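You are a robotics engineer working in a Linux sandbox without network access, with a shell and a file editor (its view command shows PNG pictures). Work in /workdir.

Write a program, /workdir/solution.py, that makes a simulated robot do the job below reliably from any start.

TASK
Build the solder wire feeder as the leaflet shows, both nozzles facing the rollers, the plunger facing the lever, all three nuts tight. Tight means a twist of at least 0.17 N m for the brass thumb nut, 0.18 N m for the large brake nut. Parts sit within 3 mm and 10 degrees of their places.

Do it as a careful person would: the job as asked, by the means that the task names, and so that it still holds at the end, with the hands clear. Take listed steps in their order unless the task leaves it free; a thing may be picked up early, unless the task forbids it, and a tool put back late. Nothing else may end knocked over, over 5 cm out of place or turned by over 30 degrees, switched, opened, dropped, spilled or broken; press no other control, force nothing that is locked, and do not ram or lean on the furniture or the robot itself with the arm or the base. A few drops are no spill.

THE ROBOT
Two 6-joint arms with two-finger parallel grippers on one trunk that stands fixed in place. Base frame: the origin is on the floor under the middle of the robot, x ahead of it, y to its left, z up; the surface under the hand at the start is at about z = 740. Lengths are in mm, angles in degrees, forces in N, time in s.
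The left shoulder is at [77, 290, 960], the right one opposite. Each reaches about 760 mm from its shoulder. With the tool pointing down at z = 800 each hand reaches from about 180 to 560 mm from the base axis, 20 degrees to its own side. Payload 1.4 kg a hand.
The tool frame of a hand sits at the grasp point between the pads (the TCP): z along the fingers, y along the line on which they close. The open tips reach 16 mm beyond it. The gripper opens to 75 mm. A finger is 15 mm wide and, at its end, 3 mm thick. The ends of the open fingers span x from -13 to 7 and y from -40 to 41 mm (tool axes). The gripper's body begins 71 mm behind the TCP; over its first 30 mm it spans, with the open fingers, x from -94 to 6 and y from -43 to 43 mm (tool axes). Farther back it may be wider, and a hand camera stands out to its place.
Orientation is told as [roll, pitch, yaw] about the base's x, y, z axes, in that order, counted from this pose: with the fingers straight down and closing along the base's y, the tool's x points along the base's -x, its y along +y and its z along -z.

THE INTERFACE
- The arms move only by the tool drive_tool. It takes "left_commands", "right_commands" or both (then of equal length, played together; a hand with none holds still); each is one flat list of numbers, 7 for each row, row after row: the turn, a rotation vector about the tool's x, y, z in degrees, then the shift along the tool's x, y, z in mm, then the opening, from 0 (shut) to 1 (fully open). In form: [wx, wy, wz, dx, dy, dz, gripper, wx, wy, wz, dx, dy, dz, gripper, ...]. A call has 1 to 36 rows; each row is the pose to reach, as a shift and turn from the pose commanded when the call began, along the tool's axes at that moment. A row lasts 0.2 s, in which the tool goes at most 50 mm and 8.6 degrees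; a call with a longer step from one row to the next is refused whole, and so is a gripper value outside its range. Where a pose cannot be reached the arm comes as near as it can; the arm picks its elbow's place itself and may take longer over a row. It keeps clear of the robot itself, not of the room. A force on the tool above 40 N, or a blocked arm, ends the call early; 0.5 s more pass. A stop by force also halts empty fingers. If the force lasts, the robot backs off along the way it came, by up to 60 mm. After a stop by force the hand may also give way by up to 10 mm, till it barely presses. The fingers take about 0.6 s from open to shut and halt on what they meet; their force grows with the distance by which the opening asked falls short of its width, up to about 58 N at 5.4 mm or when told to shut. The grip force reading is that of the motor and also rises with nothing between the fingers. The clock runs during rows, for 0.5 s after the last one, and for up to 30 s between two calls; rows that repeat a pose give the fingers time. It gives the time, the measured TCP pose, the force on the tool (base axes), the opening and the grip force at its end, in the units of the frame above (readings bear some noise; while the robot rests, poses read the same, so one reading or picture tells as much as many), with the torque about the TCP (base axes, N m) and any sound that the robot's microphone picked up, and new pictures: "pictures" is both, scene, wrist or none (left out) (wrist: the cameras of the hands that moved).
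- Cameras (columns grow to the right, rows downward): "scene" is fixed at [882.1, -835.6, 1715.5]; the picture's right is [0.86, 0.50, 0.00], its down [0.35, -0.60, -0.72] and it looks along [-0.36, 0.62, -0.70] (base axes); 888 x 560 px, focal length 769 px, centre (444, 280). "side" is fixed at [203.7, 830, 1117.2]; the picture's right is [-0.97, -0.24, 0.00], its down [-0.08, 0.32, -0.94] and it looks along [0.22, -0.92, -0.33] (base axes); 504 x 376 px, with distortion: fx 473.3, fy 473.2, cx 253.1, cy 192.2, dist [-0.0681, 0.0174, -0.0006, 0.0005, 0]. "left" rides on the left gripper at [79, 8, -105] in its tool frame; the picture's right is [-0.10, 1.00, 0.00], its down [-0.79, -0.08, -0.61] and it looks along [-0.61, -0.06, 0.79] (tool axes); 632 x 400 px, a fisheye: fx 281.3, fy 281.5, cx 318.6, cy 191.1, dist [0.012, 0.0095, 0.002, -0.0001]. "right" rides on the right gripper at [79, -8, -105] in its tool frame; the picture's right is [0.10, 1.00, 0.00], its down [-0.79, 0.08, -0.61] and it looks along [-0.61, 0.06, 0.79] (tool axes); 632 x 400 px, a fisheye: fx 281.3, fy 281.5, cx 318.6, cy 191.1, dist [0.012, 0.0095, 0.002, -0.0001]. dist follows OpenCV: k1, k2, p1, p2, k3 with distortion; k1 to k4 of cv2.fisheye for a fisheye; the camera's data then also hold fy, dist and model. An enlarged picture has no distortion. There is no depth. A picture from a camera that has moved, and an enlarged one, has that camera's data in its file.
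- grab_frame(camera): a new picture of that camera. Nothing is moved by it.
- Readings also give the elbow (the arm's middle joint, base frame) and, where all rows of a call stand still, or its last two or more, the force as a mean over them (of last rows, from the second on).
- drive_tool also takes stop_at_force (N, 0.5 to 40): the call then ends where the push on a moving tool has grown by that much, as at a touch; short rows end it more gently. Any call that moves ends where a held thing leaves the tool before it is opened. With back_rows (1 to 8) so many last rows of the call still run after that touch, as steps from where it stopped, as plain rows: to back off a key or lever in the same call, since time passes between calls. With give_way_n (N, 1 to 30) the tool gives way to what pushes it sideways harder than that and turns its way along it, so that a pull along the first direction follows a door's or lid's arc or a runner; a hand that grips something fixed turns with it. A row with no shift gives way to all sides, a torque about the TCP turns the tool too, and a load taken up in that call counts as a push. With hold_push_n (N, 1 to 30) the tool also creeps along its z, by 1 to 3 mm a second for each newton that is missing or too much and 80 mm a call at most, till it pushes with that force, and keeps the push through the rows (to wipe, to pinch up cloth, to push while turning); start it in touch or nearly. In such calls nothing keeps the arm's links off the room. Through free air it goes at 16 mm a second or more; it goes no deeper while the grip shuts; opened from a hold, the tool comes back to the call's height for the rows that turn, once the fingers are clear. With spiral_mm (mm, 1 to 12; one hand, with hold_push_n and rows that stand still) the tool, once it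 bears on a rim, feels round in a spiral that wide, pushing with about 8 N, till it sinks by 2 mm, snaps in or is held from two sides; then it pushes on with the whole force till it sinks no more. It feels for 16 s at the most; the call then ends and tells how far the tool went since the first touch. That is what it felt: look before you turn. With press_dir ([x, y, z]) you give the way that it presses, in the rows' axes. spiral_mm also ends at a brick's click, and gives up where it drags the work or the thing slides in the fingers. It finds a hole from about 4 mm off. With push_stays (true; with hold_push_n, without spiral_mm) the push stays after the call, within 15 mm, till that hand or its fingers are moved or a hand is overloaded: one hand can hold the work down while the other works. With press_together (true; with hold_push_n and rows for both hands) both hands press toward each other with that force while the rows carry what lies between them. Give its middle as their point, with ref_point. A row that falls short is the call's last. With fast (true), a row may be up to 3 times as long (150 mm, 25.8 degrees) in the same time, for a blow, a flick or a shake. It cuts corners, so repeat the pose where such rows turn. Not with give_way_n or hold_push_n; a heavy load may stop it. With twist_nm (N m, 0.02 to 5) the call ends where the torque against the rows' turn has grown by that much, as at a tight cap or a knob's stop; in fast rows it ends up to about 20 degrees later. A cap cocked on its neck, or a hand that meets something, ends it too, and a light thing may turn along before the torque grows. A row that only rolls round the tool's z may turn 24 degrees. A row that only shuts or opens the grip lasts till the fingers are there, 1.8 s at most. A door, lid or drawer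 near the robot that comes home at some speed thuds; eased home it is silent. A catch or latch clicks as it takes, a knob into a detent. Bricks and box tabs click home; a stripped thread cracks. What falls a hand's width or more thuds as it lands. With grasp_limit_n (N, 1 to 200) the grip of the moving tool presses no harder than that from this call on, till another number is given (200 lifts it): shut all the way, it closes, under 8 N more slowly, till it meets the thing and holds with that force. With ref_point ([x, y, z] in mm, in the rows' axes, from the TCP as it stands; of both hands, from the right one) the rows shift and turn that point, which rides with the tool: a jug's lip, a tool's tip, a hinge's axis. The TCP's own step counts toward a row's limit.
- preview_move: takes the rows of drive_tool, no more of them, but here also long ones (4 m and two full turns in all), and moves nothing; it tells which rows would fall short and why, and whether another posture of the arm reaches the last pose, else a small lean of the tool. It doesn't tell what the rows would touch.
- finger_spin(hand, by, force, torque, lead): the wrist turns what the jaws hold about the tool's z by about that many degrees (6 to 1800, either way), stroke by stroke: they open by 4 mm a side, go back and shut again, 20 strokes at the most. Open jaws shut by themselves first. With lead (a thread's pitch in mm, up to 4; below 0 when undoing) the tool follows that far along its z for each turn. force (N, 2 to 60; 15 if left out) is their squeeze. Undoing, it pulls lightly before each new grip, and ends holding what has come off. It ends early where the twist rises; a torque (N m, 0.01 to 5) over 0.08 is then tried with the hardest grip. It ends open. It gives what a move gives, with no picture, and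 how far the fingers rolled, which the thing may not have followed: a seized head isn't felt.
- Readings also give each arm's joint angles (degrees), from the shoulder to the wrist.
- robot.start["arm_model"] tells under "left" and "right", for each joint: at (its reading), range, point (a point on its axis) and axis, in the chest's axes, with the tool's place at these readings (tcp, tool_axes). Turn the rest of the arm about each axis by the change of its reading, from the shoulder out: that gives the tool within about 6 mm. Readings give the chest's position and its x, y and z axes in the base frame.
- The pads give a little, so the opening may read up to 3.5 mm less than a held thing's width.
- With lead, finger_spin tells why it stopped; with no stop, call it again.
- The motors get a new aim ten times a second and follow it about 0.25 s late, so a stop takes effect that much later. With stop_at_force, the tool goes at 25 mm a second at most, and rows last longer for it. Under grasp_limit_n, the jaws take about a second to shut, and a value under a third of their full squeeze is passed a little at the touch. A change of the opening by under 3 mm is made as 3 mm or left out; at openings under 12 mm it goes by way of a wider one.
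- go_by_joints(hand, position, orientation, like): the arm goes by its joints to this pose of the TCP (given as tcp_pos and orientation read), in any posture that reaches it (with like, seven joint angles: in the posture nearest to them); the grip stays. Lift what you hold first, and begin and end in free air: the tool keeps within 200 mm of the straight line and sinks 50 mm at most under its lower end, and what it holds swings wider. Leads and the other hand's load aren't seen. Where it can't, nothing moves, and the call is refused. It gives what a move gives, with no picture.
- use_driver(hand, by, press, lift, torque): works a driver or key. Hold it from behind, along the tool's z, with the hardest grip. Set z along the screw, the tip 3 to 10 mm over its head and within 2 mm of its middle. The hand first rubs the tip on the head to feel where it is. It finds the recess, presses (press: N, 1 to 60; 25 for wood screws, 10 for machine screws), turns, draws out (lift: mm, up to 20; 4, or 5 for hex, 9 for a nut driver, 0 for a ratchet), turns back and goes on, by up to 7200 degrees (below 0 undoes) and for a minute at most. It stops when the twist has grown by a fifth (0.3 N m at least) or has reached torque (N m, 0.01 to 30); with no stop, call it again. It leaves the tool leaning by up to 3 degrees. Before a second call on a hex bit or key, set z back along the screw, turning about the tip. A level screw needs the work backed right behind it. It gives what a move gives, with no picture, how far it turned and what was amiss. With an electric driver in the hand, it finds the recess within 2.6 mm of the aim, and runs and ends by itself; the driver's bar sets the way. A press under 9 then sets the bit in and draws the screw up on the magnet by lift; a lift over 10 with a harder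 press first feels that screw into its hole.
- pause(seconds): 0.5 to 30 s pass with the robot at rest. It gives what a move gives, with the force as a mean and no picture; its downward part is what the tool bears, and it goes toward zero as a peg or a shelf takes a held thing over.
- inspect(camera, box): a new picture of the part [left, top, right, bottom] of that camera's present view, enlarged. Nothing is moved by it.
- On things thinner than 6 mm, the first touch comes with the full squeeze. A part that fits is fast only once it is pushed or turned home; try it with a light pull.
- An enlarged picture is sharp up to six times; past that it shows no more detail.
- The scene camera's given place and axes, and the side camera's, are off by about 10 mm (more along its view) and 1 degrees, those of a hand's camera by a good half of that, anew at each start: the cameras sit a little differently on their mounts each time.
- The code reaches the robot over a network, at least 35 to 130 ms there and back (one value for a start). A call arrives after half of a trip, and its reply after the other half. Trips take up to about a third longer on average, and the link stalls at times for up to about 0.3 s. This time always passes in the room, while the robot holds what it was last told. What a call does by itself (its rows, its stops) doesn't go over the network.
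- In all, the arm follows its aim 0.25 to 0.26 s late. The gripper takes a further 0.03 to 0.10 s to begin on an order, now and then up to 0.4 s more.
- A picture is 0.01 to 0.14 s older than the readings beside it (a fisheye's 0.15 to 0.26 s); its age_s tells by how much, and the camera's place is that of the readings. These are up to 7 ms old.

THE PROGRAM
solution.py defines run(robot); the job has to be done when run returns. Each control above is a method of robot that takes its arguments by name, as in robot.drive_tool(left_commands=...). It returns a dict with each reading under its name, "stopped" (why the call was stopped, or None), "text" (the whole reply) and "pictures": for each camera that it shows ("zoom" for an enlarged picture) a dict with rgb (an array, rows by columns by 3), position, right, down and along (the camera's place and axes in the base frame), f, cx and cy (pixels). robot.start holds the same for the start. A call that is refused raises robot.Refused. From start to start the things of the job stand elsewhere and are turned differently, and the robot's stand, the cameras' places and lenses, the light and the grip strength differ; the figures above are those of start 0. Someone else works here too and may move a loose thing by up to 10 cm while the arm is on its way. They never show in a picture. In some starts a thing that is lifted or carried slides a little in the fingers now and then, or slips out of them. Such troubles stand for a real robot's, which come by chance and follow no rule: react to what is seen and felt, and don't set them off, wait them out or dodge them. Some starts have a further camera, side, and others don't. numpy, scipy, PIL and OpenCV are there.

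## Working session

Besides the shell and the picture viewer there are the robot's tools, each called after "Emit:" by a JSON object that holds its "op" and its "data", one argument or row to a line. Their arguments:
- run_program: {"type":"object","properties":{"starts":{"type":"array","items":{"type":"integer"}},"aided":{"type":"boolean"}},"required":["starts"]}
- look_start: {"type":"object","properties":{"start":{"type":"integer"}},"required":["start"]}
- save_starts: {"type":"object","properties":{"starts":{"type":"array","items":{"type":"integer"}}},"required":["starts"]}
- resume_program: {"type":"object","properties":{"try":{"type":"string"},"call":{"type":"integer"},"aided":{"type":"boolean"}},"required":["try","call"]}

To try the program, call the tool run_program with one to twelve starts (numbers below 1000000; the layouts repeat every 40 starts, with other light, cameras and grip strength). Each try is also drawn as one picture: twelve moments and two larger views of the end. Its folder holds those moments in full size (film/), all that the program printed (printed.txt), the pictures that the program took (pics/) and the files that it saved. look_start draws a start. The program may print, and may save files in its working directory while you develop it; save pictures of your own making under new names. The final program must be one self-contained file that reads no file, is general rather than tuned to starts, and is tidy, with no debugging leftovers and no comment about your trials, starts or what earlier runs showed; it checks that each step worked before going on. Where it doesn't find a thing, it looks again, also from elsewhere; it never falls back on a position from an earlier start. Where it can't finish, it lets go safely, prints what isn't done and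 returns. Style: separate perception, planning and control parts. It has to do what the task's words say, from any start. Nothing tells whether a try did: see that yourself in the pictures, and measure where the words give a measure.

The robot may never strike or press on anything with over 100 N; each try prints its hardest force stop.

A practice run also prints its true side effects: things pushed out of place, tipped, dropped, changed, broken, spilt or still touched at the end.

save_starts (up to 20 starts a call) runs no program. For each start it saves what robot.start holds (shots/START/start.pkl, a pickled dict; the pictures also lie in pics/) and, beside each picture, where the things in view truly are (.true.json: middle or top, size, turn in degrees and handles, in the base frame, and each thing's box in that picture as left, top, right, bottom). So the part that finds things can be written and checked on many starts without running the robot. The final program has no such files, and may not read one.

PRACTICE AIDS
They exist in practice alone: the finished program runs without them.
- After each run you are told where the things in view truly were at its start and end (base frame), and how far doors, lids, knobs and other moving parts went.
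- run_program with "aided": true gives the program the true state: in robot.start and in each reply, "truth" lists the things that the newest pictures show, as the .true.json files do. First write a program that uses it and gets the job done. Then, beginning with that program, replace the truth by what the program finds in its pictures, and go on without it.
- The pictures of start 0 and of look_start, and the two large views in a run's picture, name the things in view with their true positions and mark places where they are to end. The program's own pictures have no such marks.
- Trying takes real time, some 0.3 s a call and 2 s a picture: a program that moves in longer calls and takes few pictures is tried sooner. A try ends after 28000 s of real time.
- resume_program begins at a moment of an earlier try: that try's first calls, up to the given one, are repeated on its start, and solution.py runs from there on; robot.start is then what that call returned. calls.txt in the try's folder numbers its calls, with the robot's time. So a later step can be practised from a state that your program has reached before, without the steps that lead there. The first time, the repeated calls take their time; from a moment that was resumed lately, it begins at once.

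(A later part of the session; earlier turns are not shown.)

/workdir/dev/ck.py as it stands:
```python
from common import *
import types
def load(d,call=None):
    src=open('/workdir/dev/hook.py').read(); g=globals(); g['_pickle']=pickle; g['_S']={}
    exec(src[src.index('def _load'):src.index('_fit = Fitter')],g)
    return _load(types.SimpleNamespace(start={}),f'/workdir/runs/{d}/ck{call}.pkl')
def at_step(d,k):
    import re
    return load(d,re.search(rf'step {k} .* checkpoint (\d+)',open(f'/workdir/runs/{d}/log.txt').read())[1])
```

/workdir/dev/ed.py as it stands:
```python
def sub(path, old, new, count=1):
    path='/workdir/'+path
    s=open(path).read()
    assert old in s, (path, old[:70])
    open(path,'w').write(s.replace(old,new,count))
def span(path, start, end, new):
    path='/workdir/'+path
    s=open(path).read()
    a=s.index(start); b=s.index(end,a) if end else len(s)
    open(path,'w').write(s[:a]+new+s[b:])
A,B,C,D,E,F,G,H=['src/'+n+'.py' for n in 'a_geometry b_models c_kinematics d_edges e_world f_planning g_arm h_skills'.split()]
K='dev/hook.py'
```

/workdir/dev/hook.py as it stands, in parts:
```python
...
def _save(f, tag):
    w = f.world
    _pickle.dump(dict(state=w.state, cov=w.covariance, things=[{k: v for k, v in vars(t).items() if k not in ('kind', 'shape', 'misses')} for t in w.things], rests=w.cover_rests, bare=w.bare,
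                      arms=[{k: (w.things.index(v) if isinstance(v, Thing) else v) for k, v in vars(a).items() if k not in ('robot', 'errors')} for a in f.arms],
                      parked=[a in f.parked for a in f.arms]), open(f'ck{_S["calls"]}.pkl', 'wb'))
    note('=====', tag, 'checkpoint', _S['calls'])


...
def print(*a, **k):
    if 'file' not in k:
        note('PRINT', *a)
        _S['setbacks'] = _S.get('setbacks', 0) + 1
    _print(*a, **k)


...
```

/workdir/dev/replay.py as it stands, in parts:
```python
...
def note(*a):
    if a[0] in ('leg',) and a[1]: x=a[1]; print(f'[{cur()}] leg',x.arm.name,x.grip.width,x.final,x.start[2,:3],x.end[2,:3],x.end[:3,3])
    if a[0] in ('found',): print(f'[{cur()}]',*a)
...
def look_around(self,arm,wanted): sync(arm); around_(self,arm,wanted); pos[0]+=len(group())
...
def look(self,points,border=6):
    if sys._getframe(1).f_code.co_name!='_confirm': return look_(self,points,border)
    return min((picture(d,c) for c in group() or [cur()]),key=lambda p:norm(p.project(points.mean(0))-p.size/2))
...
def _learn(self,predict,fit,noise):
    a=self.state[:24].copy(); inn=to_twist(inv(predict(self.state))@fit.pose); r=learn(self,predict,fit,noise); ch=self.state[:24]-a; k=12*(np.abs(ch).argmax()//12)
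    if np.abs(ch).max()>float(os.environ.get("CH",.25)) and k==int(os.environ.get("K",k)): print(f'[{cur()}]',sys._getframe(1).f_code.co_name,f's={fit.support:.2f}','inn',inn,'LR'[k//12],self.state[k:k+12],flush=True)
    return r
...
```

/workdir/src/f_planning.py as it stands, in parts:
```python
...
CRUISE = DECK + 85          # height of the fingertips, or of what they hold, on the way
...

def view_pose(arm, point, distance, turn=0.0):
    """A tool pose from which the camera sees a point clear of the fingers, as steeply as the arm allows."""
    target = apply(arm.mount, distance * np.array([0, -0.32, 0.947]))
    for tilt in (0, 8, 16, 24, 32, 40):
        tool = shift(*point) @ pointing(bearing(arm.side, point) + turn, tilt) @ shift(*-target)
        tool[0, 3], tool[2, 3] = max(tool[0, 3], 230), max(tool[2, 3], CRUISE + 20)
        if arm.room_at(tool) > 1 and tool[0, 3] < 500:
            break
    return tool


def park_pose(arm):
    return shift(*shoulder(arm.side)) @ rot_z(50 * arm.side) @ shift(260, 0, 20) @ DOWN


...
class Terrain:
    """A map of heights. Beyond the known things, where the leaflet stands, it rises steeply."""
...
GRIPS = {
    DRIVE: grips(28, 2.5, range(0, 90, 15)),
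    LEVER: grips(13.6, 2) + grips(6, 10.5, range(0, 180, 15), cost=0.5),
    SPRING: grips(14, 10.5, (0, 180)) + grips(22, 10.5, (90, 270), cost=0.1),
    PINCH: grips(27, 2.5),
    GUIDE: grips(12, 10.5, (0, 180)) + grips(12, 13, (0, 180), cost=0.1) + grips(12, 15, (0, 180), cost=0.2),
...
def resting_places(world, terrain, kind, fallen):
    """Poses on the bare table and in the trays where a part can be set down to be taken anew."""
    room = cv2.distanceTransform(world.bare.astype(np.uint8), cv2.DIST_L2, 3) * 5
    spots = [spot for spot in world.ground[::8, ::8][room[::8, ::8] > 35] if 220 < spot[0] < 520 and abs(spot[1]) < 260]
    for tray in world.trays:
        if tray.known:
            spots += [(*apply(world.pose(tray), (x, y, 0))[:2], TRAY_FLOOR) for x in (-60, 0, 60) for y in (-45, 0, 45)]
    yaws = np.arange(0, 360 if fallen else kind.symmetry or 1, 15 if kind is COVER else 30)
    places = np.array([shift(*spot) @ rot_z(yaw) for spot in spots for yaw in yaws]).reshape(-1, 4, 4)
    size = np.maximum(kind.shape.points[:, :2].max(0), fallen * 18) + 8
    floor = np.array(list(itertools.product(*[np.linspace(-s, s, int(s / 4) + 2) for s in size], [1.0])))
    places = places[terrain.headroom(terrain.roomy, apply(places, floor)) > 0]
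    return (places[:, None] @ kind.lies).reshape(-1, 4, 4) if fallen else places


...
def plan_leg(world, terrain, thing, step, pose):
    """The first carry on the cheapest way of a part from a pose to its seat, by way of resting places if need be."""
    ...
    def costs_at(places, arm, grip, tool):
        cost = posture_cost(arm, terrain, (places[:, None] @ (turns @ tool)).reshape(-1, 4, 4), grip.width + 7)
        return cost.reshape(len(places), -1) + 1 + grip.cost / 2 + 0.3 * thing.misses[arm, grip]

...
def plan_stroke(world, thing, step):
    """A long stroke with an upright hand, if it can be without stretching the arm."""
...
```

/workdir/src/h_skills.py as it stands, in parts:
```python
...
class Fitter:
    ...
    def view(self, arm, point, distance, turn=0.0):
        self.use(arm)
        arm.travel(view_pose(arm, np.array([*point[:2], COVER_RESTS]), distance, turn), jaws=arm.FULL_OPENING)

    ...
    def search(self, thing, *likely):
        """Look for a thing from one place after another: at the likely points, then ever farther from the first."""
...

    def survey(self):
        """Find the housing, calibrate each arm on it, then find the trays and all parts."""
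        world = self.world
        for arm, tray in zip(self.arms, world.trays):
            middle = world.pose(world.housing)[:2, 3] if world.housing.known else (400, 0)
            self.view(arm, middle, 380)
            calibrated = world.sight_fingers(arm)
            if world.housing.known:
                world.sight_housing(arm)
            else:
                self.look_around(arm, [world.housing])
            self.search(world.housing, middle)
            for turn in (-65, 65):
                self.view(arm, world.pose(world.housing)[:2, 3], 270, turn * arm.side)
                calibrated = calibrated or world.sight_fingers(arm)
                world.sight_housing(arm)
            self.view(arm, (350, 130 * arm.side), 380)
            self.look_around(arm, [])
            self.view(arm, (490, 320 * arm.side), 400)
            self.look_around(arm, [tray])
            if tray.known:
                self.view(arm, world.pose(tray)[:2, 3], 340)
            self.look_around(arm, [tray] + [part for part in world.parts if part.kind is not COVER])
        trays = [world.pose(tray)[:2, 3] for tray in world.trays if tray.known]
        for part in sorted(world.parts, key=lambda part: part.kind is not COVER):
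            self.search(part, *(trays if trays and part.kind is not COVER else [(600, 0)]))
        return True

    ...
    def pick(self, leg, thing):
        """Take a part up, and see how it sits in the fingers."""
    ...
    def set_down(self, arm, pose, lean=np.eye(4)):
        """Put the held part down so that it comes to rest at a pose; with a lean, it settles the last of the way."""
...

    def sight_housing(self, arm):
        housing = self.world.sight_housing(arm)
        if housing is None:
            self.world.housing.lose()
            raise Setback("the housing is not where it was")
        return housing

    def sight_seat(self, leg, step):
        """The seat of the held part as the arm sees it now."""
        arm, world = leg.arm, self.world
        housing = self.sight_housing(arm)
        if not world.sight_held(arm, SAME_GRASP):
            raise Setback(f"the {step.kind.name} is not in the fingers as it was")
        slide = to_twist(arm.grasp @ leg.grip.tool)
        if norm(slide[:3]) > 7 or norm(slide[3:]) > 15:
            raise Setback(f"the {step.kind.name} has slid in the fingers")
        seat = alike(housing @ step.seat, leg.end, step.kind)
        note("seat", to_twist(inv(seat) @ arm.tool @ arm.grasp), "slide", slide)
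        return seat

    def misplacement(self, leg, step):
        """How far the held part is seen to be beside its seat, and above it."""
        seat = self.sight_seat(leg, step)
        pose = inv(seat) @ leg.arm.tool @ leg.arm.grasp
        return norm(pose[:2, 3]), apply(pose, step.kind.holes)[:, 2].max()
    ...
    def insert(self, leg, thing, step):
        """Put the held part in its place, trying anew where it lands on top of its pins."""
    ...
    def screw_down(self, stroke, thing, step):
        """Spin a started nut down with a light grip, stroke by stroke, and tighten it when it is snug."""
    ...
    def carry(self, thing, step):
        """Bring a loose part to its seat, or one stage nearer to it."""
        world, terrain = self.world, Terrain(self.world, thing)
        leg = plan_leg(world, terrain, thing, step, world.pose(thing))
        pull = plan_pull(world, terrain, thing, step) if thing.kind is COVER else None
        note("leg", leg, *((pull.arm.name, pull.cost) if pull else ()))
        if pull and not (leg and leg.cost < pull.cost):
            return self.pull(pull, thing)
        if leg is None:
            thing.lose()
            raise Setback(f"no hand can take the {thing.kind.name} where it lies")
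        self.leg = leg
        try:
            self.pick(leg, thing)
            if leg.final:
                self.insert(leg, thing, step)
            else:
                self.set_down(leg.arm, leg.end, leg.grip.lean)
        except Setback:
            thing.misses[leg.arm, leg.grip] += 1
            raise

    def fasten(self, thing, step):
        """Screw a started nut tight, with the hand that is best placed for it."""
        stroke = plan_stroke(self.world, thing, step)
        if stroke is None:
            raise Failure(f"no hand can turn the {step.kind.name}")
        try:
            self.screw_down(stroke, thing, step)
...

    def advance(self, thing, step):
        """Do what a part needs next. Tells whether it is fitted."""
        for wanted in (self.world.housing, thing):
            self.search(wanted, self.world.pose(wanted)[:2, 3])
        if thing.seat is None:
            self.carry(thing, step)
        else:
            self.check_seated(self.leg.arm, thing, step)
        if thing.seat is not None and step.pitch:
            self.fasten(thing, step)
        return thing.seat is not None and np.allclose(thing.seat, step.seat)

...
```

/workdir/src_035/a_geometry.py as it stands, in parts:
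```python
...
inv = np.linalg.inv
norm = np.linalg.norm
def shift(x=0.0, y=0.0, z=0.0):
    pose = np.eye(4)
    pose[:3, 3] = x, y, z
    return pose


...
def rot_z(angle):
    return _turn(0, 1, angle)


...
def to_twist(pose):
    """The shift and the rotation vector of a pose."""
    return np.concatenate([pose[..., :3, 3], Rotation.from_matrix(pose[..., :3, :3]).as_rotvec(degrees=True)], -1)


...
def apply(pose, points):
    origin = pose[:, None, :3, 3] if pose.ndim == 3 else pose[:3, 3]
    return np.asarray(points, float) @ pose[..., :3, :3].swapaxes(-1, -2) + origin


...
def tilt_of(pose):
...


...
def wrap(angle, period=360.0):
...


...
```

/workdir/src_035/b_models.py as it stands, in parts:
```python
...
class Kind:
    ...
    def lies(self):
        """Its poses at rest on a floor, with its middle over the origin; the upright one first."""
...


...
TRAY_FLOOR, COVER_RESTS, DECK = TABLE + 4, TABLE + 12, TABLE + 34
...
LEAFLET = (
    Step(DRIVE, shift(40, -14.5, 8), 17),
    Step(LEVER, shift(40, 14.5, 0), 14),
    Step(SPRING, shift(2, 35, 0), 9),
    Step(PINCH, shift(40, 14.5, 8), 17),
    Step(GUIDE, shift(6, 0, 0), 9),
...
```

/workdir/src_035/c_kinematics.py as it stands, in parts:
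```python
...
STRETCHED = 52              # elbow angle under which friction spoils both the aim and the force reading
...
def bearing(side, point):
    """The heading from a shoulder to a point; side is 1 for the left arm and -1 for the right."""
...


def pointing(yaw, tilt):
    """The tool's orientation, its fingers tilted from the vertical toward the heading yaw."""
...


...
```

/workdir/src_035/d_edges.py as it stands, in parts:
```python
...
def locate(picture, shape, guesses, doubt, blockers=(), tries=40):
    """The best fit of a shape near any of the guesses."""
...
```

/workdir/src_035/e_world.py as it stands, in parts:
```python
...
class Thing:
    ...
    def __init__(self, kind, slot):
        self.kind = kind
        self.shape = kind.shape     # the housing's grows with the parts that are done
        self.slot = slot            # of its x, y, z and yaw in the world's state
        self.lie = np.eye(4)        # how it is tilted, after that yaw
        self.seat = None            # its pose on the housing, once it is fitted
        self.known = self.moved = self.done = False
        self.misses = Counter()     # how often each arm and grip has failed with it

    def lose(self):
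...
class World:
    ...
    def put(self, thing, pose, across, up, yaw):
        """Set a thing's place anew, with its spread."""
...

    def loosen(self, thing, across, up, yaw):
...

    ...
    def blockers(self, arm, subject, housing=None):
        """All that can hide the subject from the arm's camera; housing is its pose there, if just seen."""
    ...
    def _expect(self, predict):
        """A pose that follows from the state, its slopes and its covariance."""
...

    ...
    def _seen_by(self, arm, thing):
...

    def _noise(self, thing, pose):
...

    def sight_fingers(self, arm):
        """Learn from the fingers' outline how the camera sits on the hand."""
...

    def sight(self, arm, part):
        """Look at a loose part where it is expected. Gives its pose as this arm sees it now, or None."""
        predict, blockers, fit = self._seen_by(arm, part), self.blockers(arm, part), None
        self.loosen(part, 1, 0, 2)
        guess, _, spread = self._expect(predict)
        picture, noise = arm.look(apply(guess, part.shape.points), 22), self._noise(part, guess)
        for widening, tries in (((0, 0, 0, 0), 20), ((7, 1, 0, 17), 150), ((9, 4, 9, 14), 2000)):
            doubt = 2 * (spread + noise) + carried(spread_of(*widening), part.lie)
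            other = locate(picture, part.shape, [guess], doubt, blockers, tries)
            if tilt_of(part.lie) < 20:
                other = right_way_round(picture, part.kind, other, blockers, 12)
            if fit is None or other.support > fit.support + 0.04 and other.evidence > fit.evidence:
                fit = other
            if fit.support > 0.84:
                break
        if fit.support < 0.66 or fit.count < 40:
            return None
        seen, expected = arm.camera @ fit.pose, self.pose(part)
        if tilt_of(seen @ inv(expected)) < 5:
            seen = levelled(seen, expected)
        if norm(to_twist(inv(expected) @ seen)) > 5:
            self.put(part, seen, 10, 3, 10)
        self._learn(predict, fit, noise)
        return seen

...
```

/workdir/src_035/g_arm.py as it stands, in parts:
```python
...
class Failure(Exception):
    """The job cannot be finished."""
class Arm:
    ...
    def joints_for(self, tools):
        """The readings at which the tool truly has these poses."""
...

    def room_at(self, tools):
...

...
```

View /workdir/dev/m.png

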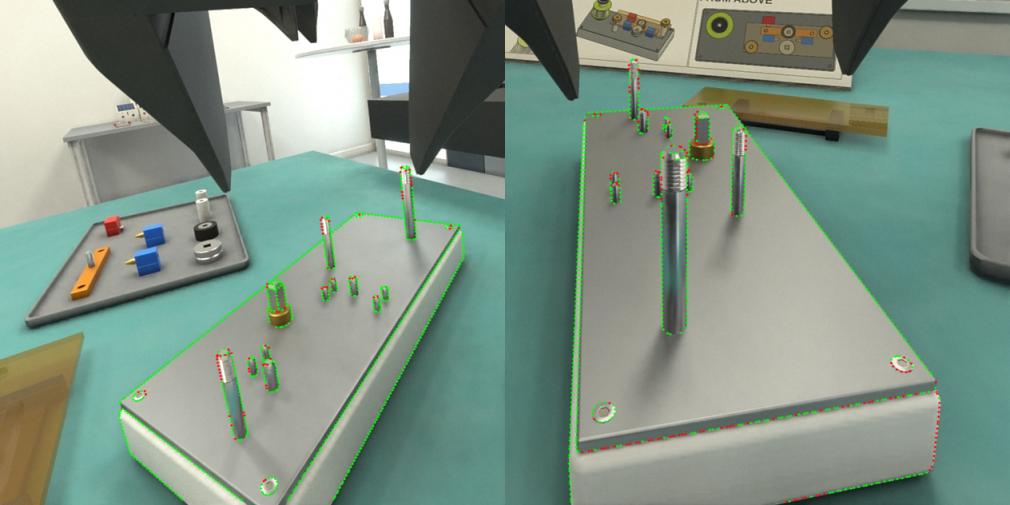

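```bash
cd /workdir/dev; cat > e36.py <<'E'
from ed import *
span(F,'def view_pose(','def park_pose','''def view_pose(arm, point, distance, turn=0.0):
    """A tool pose from which the camera sees a point clear of the fingers, as steeply as a bent arm allows."""
    target = apply(arm.mount, distance * np.array([0, -0.32, 0.947]))
    for share, tilt in itertools.product((1, 0.75, 0.5, 0), (0, 8, 16, 24, 32, 40)):
        tool = shift(*point) @ pointing(bearing(arm.side, point) + share * turn, tilt) @ shift(*-target)
        tool[0, 3], tool[2, 3] = max(tool[0, 3], 230), max(tool[2, 3], CRUISE + 20)
        if arm.room_at(tool) > 3 and arm.joints_for(tool)[2] > STRETCHED - 10 and tool[0, 3] < 500:
            break
    return tool


''')
sub(F,'''    return (places[:, None] @ kind.lies).reshape(-1, 4, 4) if fallen else places
''','''    steady = np.array([lie for lie in kind.lies if abs(wrap(tilt_of(lie), 90)) < 1])
    return (places[:, None] @ steady).reshape(-1, 4, 4) if fallen else places
''')
span(E,'    def sight_housing(','    def sight(self','''    def sight_housing(self, arm):
        """Look at the housing where it is expected. Gives its pose as this arm sees it now, or None.

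        If it is not just there, it may have been moved; failing that, the arm's calibration may be wrong.
        """
        housing, picture, fit, covariance = self.housing, None, None, None
        predict, joints = self._seen_by(arm, housing), 12 * self.arms.index(arm) + np.arange(6)
        for across, yaw, bend, tries in ((0.2, 0.1, 0, 8), (6, 4, 0, 200), (0, 0, 2, 1000)):
            self.loosen(housing, across, 0, yaw)
            self.covariance[joints, joints] += bend ** 2
            guess, _, spread = self._expect(predict)
            picture, noise = picture or arm.look(apply(guess, housing.shape.points), 22), self._noise(housing, guess)
            other = locate(picture, housing.shape, [guess], 2 * (spread + noise), self.blockers(arm, housing), tries)
            if fit is None or other.support > max(fit.support + 0.05, 0.6) and other.count > 40:
                fit, covariance = other, self.covariance.copy()
            if fit.support > 0.72:
                break
        self.covariance = covariance
        if fit.support < 0.6 or fit.count < 25:
            return None
        self._learn(predict, fit, noise)
        return arm.camera @ fit.pose

''')
span(H,'    def survey(self)','''            self.view(arm, (350, 130 * arm.side), 380)''','''    def calibrate(self, arm, knows_mount):
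        """Look at the housing from side after side, till it is seen just where the arm's readings put it."""
        world = self.world
        for views, turn in enumerate((-65, 65, -35, 35, 0, -55, 55, 0)):
            self.view(arm, world.pose(world.housing)[:2, 3], 270, turn * arm.side)
            knows_mount = knows_mount or world.sight_fingers(arm)
            expected = inv(arm.camera) @ world.pose(world.housing)
            seen = world.sight_housing(arm)
            error = np.inf if seen is None else norm(to_twist(inv(arm.camera @ expected) @ seen) * (1, 1, 1, 3, 3, 3))
            note("calibrate", arm.name, error, arm.joints.round(), arm.errors[:6])
            if views and error < 5.5:
                return

    def survey(self):
        """Find the housing, calibrate each arm on it, then find the trays and all parts."""
        world = self.world
        for arm, tray in zip(self.arms, world.trays):
            middle = world.pose(world.housing)[:2, 3] if world.housing.known else (400, 0)
            self.view(arm, middle, 380)
            knows_mount = world.sight_fingers(arm)
            if world.housing.known:
                world.sight_housing(arm)
            else:
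                self.look_around(arm, [world.housing])
            self.search(world.housing, middle)
            self.calibrate(arm, knows_mount)
''')
sub(E,'''        self.misses = Counter()     # how often each arm and grip has failed with it
''','''        self.carries = Counter()    # how often each arm and grip has been tried to carry it,
        self.strokes = Counter()    # and to screw it down
''')
sub(F,'0.3 * thing.misses[arm, grip]','0.3 * thing.carries[arm, grip]')
sub(F,'thing.misses[arm, grip]','thing.strokes[arm, grip]')
span(H,'''        self.leg = leg
''','    def advance(','''        self.leg = leg
        thing.carries[leg.arm, leg.grip] += 1
        self.pick(leg, thing)
        if leg.final:
            self.insert(leg, thing, step)
        else:
            self.set_down(leg.arm, leg.end, leg.grip.lean)

    def fasten(self, thing, step):
        """Screw a started nut tight, with the hand that is best placed for it."""
        stroke = plan_stroke(self.world, thing, step)
        if stroke is None:
            raise Failure(f"no hand can turn the {step.kind.name}")
        thing.strokes[stroke.arm, stroke.grip] += 1
        self.screw_down(stroke, thing, step)

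''')
sub(K,"'misses')","'carries', 'strokes')")
E
PYTHONPATH=. python3 e36.py; cd ..; dev/build.sh; grep -n "misses" src/*; cd dev; cat > t7.py <<'E'
from ck import *
print({k.name:[int(round(tilt_of(l))) for l in k.lies] for k in GRIPS})
worst=[]
runs=[d.split('/')[-1] for d in sorted(glob.glob('/workdir/runs/03[24]_start*'))]
for d in runs:
    f=at_step(d,5); w=f.world; h=w.pose(w.housing)[:2,3]
    for arm in f.arms:
        V=[(h,270,t) for t in (-65,65,-35,35,0)]+[(h,380,0),((350,130*arm.side),380,0),((490,320*arm.side),400,0)]+[((x,y*arm.side),dd,t*arm.side) for x in (250,330,480,620,700) for y in (0,200,400) for dd,t in ((340,0),(340,45),(260,20))]
        for p,dist,t in V:
            tool=view_pose(arm,np.array([*p,COVER_RESTS]),dist,t); q=arm.joints_for(tool)
            if arm.room_at(tool)<=3 or q[2]<=42 or tool[0,3]>=500: worst.append((tuple(np.abs(np.round(p)).tolist()),dist,abs(t),int(q[2]//5*5)))
print(Counter(worst))
for d in runs[::4]:
    for k in (2,5):
        f=at_step(d,k); w=f.world; step=LEAFLET[k]; thing=next(p for p in w.parts if p.kind is step.kind and not p.done); p0=w.pose(thing); out=[]
        for n,lie in enumerate(step.kind.lies[1:]):
            pose=p0@rot_z(70*n)@lie; w.put(thing,pose,1,1,1); leg=plan_leg(w,Terrain(w,thing),thing,step,pose); out.append(leg and round(float(leg.cost),1))
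        print(d,step.kind.name,out,flush=True)
E
timeout 570 python3 t7.py
```

```text
built 2172 lines
{'drive roller': [0, 90, 90], 'pinch lever': [0, 90], 'spring block': [0, 90, 111, 90, 90, 180], 'pinch roller': [0, 90], 'wire guide': [0, 90, 90, 90, 54, 180], 'spacer sleeve': [0, 90], 'cover': [0], 'brass nut': [0, 48, 90, 180], 'brake disc': [0, 90], 'spool': [0, 90], 'pressure collar': [0, 90], 'brake nut': [0, 90, 180]}
Counter({((620, 200), 260, 20, 105): 31, ((620, 400), 260, 20, 105): 31, ((700, 200), 340, 0, 100): 30, ((700, 200), 340, 45, 100): 30, ((700, 400), 340, 0, 100): 30, ((700, 400), 340, 45, 100): 30, ((700, 0), 340, 0, 80): 28, ((700, 0), 340, 45, 80): 28, ((620, 0), 260, 20, 80): 25, ((620, 0), 260, 20, 85): 23, ((700, 200), 260, 20, 80): 23, ((700, 400), 260, 20, 80): 23, ((700, 200), 260, 20, 75): 23, ((700, 400), 260, 20, 75): 23, ((700, 0), 260, 20, 50): 19, ((700, 200), 340, 0, 95): 18, ((700, 200), 340, 45, 95): 18, ((700, 400), 340, 0, 95): 18, ((700, 400), 340, 45, 95): 18, ((700, 0), 340, 0, 75): 16, ((700, 0), 340, 45, 75): 16, ((620, 200), 260, 20, 100): 15, ((620, 400), 260, 20, 100): 15, ((700, 0), 260, 20, 45): 15, ((700, 0), 260, 20, 55): 10, ((700, 0), 340, 0, 85): 4, ((700, 0), 340, 45, 85): 4, ((700, 0), 260, 20, 40): 4, ((620, 200), 260, 20, 110): 2, ((620, 400), 260, 20, 110): 2, ((700, 200), 260, 20, 85): 2, ((700, 400), 260, 20, 85): 2})
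032_start264 spring block [9.2, 14.3, 9.2, 9.2, 12.2]
032_start264 wire guide [13.3, 10.3, 9.3, 4.5, 10.4]
032_start268 spring block [16.3, None, None, None, None]
032_start268 wire guide [13.4, 10.5, 9.4, 2.7, 13.4]
032_start279 spring block [10.4, None, 15.3, None, 12.5]
032_start279 wire guide [13.3, 13.4, 9.3, 4.5, 10.4]
034_start321 spring block [6.1, 15.0, 6.3, 9.2, 12.3]
034_start321 wire guide [13.3, 10.3, 9.3, 4.6, 10.4]
034_start330 spring block [9.2, 14.3, 9.3, 6.2, 12.3]
034_start330 wire guide [11.0, 10.8, 6.7, 4.9, 10.7]
034_start336 spring block [9.2, None, 9.2, 9.1, 12.2]
034_start336 wire guide [13.3, 13.3, 9.3, 4.5, 13.4]
```

```bash
cd /workdir; ls; ls dev; wc -l src/*; cat dev/t7.py; cat dev/build.sh
```

```text
dev
pics
runs
shots
solution.py
src
src_024
src_025
src_028
src_032
src_035
start0
L
R.npy
__pycache__
a.py
a1.py
a10.py
a11.py
a12.py
a13.py
a14.py
a15.py
a2.py
a3.py
a4.py
a5.py
a6.py
a7.py
a8.py
a9.py
an3.py
blocks.pkl
build.sh
cal.pkl
ck.py
common.py
e33.py
e34.py
e36.py
ed.py
fv.py
hook.py
hp.pkl
kfit.py
lib0.py
m.png
m1.png
m2.png
mont.py
mounts.pkl
mounts2.pkl
ortho.py
p0.txt
p1.txt
plan40.py
plot.py
pp.pkl
replay.py
slides.py
solution_035.py
stat.py
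t.py
t1.py
t2.py
t3.py
t4.py
t5.py
t6.py
t7.py
tab.py
v01.pkl
x1.py
x2.py
x3.py
x4.py
x5.py
x6.py
   239 src/a_geometry.py
   174 src/b_models.py
    70 src/c_kinematics.py
   287 src/d_edges.py
   272 src/e_world.py
   354 src/f_planning.py
   195 src/g_arm.py
   428 src/h_skills.py
  2019 total
from ck import *
print({k.name:[int(round(tilt_of(l))) for l in k.lies] for k in GRIPS})
worst=[]
runs=[d.split('/')[-1] for d in sorted(glob.glob('/workdir/runs/03[24]_start*'))]
for d in runs:
    f=at_step(d,5); w=f.world; h=w.pose(w.housing)[:2,3]
    for arm in f.arms:
        V=[(h,270,t) for t in (-65,65,-35,35,0)]+[(h,380,0),((350,130*arm.side),380,0),((490,320*arm.side),400,0)]+[((x,y*arm.side),dd,t*arm.side) for x in (250,330,480,620,700) for y in (0,200,400) for dd,t in ((340,0),(340,45),(260,20))]
        for p,dist,t in V:
            tool=view_pose(arm,np.array([*p,COVER_RESTS]),dist,t); q=arm.joints_for(tool)
            if arm.room_at(tool)<=3 or q[2]<=42 or tool[0,3]>=500: worst.append((tuple(np.abs(np.round(p)).tolist()),dist,abs(t),int(q[2]//5*5)))
print(Counter(worst))
for d in runs[::4]:
    for k in (2,5):
        f=at_step(d,k); w=f.world; step=LEAFLET[k]; thing=next(p for p in w.parts if p.kind is step.kind and not p.done); p0=w.pose(thing); out=[]
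        for n,lie in enumerate(step.kind.lies[1:]):
            pose=p0@rot_z(70*n)@lie; w.put(thing,pose,1,1,1); leg=plan_leg(w,Terrain(w,thing),thing,step,pose); out.append(leg and round(float(leg.cost),1))
        print(d,step.kind.name,out,flush=True)
#!/bin/bash
# build.sh [final | experiment.py]
cd /workdir
python3 - "$@" <<'PY'
import sys,glob,re
s='\n\n'.join(open(f).read() for f in sorted(glob.glob('src/*.py')))
if sys.argv[1:]==['final']: s=re.sub(r'(?m)^ *note\(.*\n','',s)
else: s+=open('dev/hook.py').read()+''.join('\n\n'+open(f).read() for f in sys.argv[1:])
open('solution.py','w').write(s); G={'__name__':'__main__'}; code=compile(s,'solution.py','exec'); exec(code,G); print('built',len(s.split('\n')),'lines')
import dis,builtins,ast,types
def walk(c):
    for i in dis.get_instructions(c):
        if i.opname=='LOAD_GLOBAL' and i.argval not in G and not hasattr(builtins,i.argval) and i.argval!='experiment': print('UNDEFINED',i.argval,c.co_name)
    for k in c.co_consts:
        if isinstance(k,types.CodeType): walk(k)
walk(code)
t=ast.parse(s); have={n.attr for n in ast.walk(t) if isinstance(n,ast.Attribute) and isinstance(n.ctx,ast.Store)}
for v in G.values():
    if isinstance(v,type): have|=set(dir(v))|set(getattr(v,'__annotations__',()))
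for n in ast.walk(t):
    if isinstance(n,ast.Attribute) and ast.unparse(n.value).split('.')[-1] in ('self','arm','world','thing','part','leg','step','kind','fitter','stroke','grip','terrain') and n.attr not in have: print('NO ATTR',ast.unparse(n),n.lineno)
PY
```

```bash
cd /workdir; diff -r src_035 src
```

```text
diff -r src_035/e_world.py src/e_world.py
15c15,16
<         self.misses = Counter()     # how often each arm and grip has failed with it
---
>         self.carries = Counter()    # how often each arm and grip has been tried to carry it,
>         self.strokes = Counter()    # and to screw it down
131,134c132,138
<         """Look at the housing where it is expected. Gives its pose as this arm sees it now, or None."""
<         housing, picture = self.housing, None
<         predict = self._seen_by(arm, housing)
<         for across, yaw, tries, support, count in ((0.2, 0.1, 8, 0.72, 25), (6, 4, 200, 0.6, 40)):
---
>         """Look at the housing where it is expected. Gives its pose as this arm sees it now, or None.
> 
>         If it is not just there, it may have been moved; failing that, the arm's calibration may be wrong.
>         """
>         housing, picture, fit, covariance = self.housing, None, None, None
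>         predict, joints = self._seen_by(arm, housing), 12 * self.arms.index(arm) + np.arange(6)
>         for across, yaw, bend, tries in ((0.2, 0.1, 0, 8), (6, 4, 0, 200), (0, 0, 2, 1000)):
135a140
>             self.covariance[joints, joints] += bend ** 2
137,143c142,152
<             picture = picture or arm.look(apply(guess, housing.shape.points), 22)
<             noise = self._noise(housing, guess)
<             fit = locate(picture, housing.shape, [guess], 2 * (spread + noise), self.blockers(arm, housing), tries)
<             if fit.support > support and fit.count > count:
<                 self._learn(predict, fit, noise)
<                 return arm.camera @ fit.pose
<         return None
---
>             picture, noise = picture or arm.look(apply(guess, housing.shape.points), 22), self._noise(housing, guess)
>             other = locate(picture, housing.shape, [guess], 2 * (spread + noise), self.blockers(arm, housing), tries)
>             if fit is None or other.support > max(fit.support + 0.05, 0.6) and other.count > 40:
>                 fit, covariance = other, self.covariance.copy()
>             if fit.support > 0.72:
>                 break
>         self.covariance = covariance
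>         if fit.support < 0.6 or fit.count < 25:
>             return None
>         self._learn(predict, fit, noise)
>         return arm.camera @ fit.pose
diff -r src_035/f_planning.py src/f_planning.py
13c13
<     """A tool pose from which the camera sees a point clear of the fingers, as steeply as the arm allows."""
---
>     """A tool pose from which the camera sees a point clear of the fingers, as steeply as a bent arm allows."""
15,16c15,16
<     for tilt in (0, 8, 16, 24, 32, 40):
<         tool = shift(*point) @ pointing(bearing(arm.side, point) + turn, tilt) @ shift(*-target)
---
>     for share, tilt in itertools.product((1, 0.75, 0.5, 0), (0, 8, 16, 24, 32, 40)):
>         tool = shift(*point) @ pointing(bearing(arm.side, point) + share * turn, tilt) @ shift(*-target)
18c18
<         if arm.room_at(tool) > 1 and tool[0, 3] < 500:
---
>         if arm.room_at(tool) > 3 and arm.joints_for(tool)[2] > STRETCHED - 10 and tool[0, 3] < 500:
197c197,198
<     return (places[:, None] @ kind.lies).reshape(-1, 4, 4) if fallen else places
---
>     steady = np.array([lie for lie in kind.lies if abs(wrap(tilt_of(lie), 90)) < 1])
>     return (places[:, None] @ steady).reshape(-1, 4, 4) if fallen else places
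224c225
<         return cost.reshape(len(places), -1) + 1 + grip.cost / 2 + 0.3 * thing.misses[arm, grip]
---
>         return cost.reshape(len(places), -1) + 1 + grip.cost / 2 + 0.3 * thing.carries[arm, grip]
328c329
<             worth *= spans.max() / (1 + grip.cost + thing.misses[arm, grip])
---
>             worth *= spans.max() / (1 + grip.cost + thing.strokes[arm, grip])
diff -r src_035/h_skills.py src/h_skills.py
55a56,68
>     def calibrate(self, arm, knows_mount):
>         """Look at the housing from side after side, till it is seen just where the arm's readings put it."""
>         world = self.world
>         for views, turn in enumerate((-65, 65, -35, 35, 0, -55, 55, 0)):
>             self.view(arm, world.pose(world.housing)[:2, 3], 270, turn * arm.side)
>             knows_mount = knows_mount or world.sight_fingers(arm)
>             expected = inv(arm.camera) @ world.pose(world.housing)
>             seen = world.sight_housing(arm)
>             error = np.inf if seen is None else norm(to_twist(inv(arm.camera @ expected) @ seen) * (1, 1, 1, 3, 3, 3))
>             note("calibrate", arm.name, error, arm.joints.round(), arm.errors[:6])
>             if views and error < 5.5:
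>                 return
> 
62c75
<             calibrated = world.sight_fingers(arm)
---
>             knows_mount = world.sight_fingers(arm)
68,71c81
<             for turn in (-65, 65):
<                 self.view(arm, world.pose(world.housing)[:2, 3], 270, turn * arm.side)
<                 calibrated = calibrated or world.sight_fingers(arm)
<                 world.sight_housing(arm)
---
>             self.calibrate(arm, knows_mount)
339,347c349,354
<         try:
<             self.pick(leg, thing)
<             if leg.final:
<                 self.insert(leg, thing, step)
<             else:
<                 self.set_down(leg.arm, leg.end, leg.grip.lean)
<         except Setback:
<             thing.misses[leg.arm, leg.grip] += 1
<             raise
---
>         thing.carries[leg.arm, leg.grip] += 1
>         self.pick(leg, thing)
>         if leg.final:
>             self.insert(leg, thing, step)
>         else:
>             self.set_down(leg.arm, leg.end, leg.grip.lean)
354,358c361,362
<         try:
<             self.screw_down(stroke, thing, step)
<         except Setback:
<             thing.misses[stroke.arm, stroke.grip] += 1
<             raise
---
>         thing.strokes[stroke.arm, stroke.grip] += 1
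>         self.screw_down(stroke, thing, step)
```

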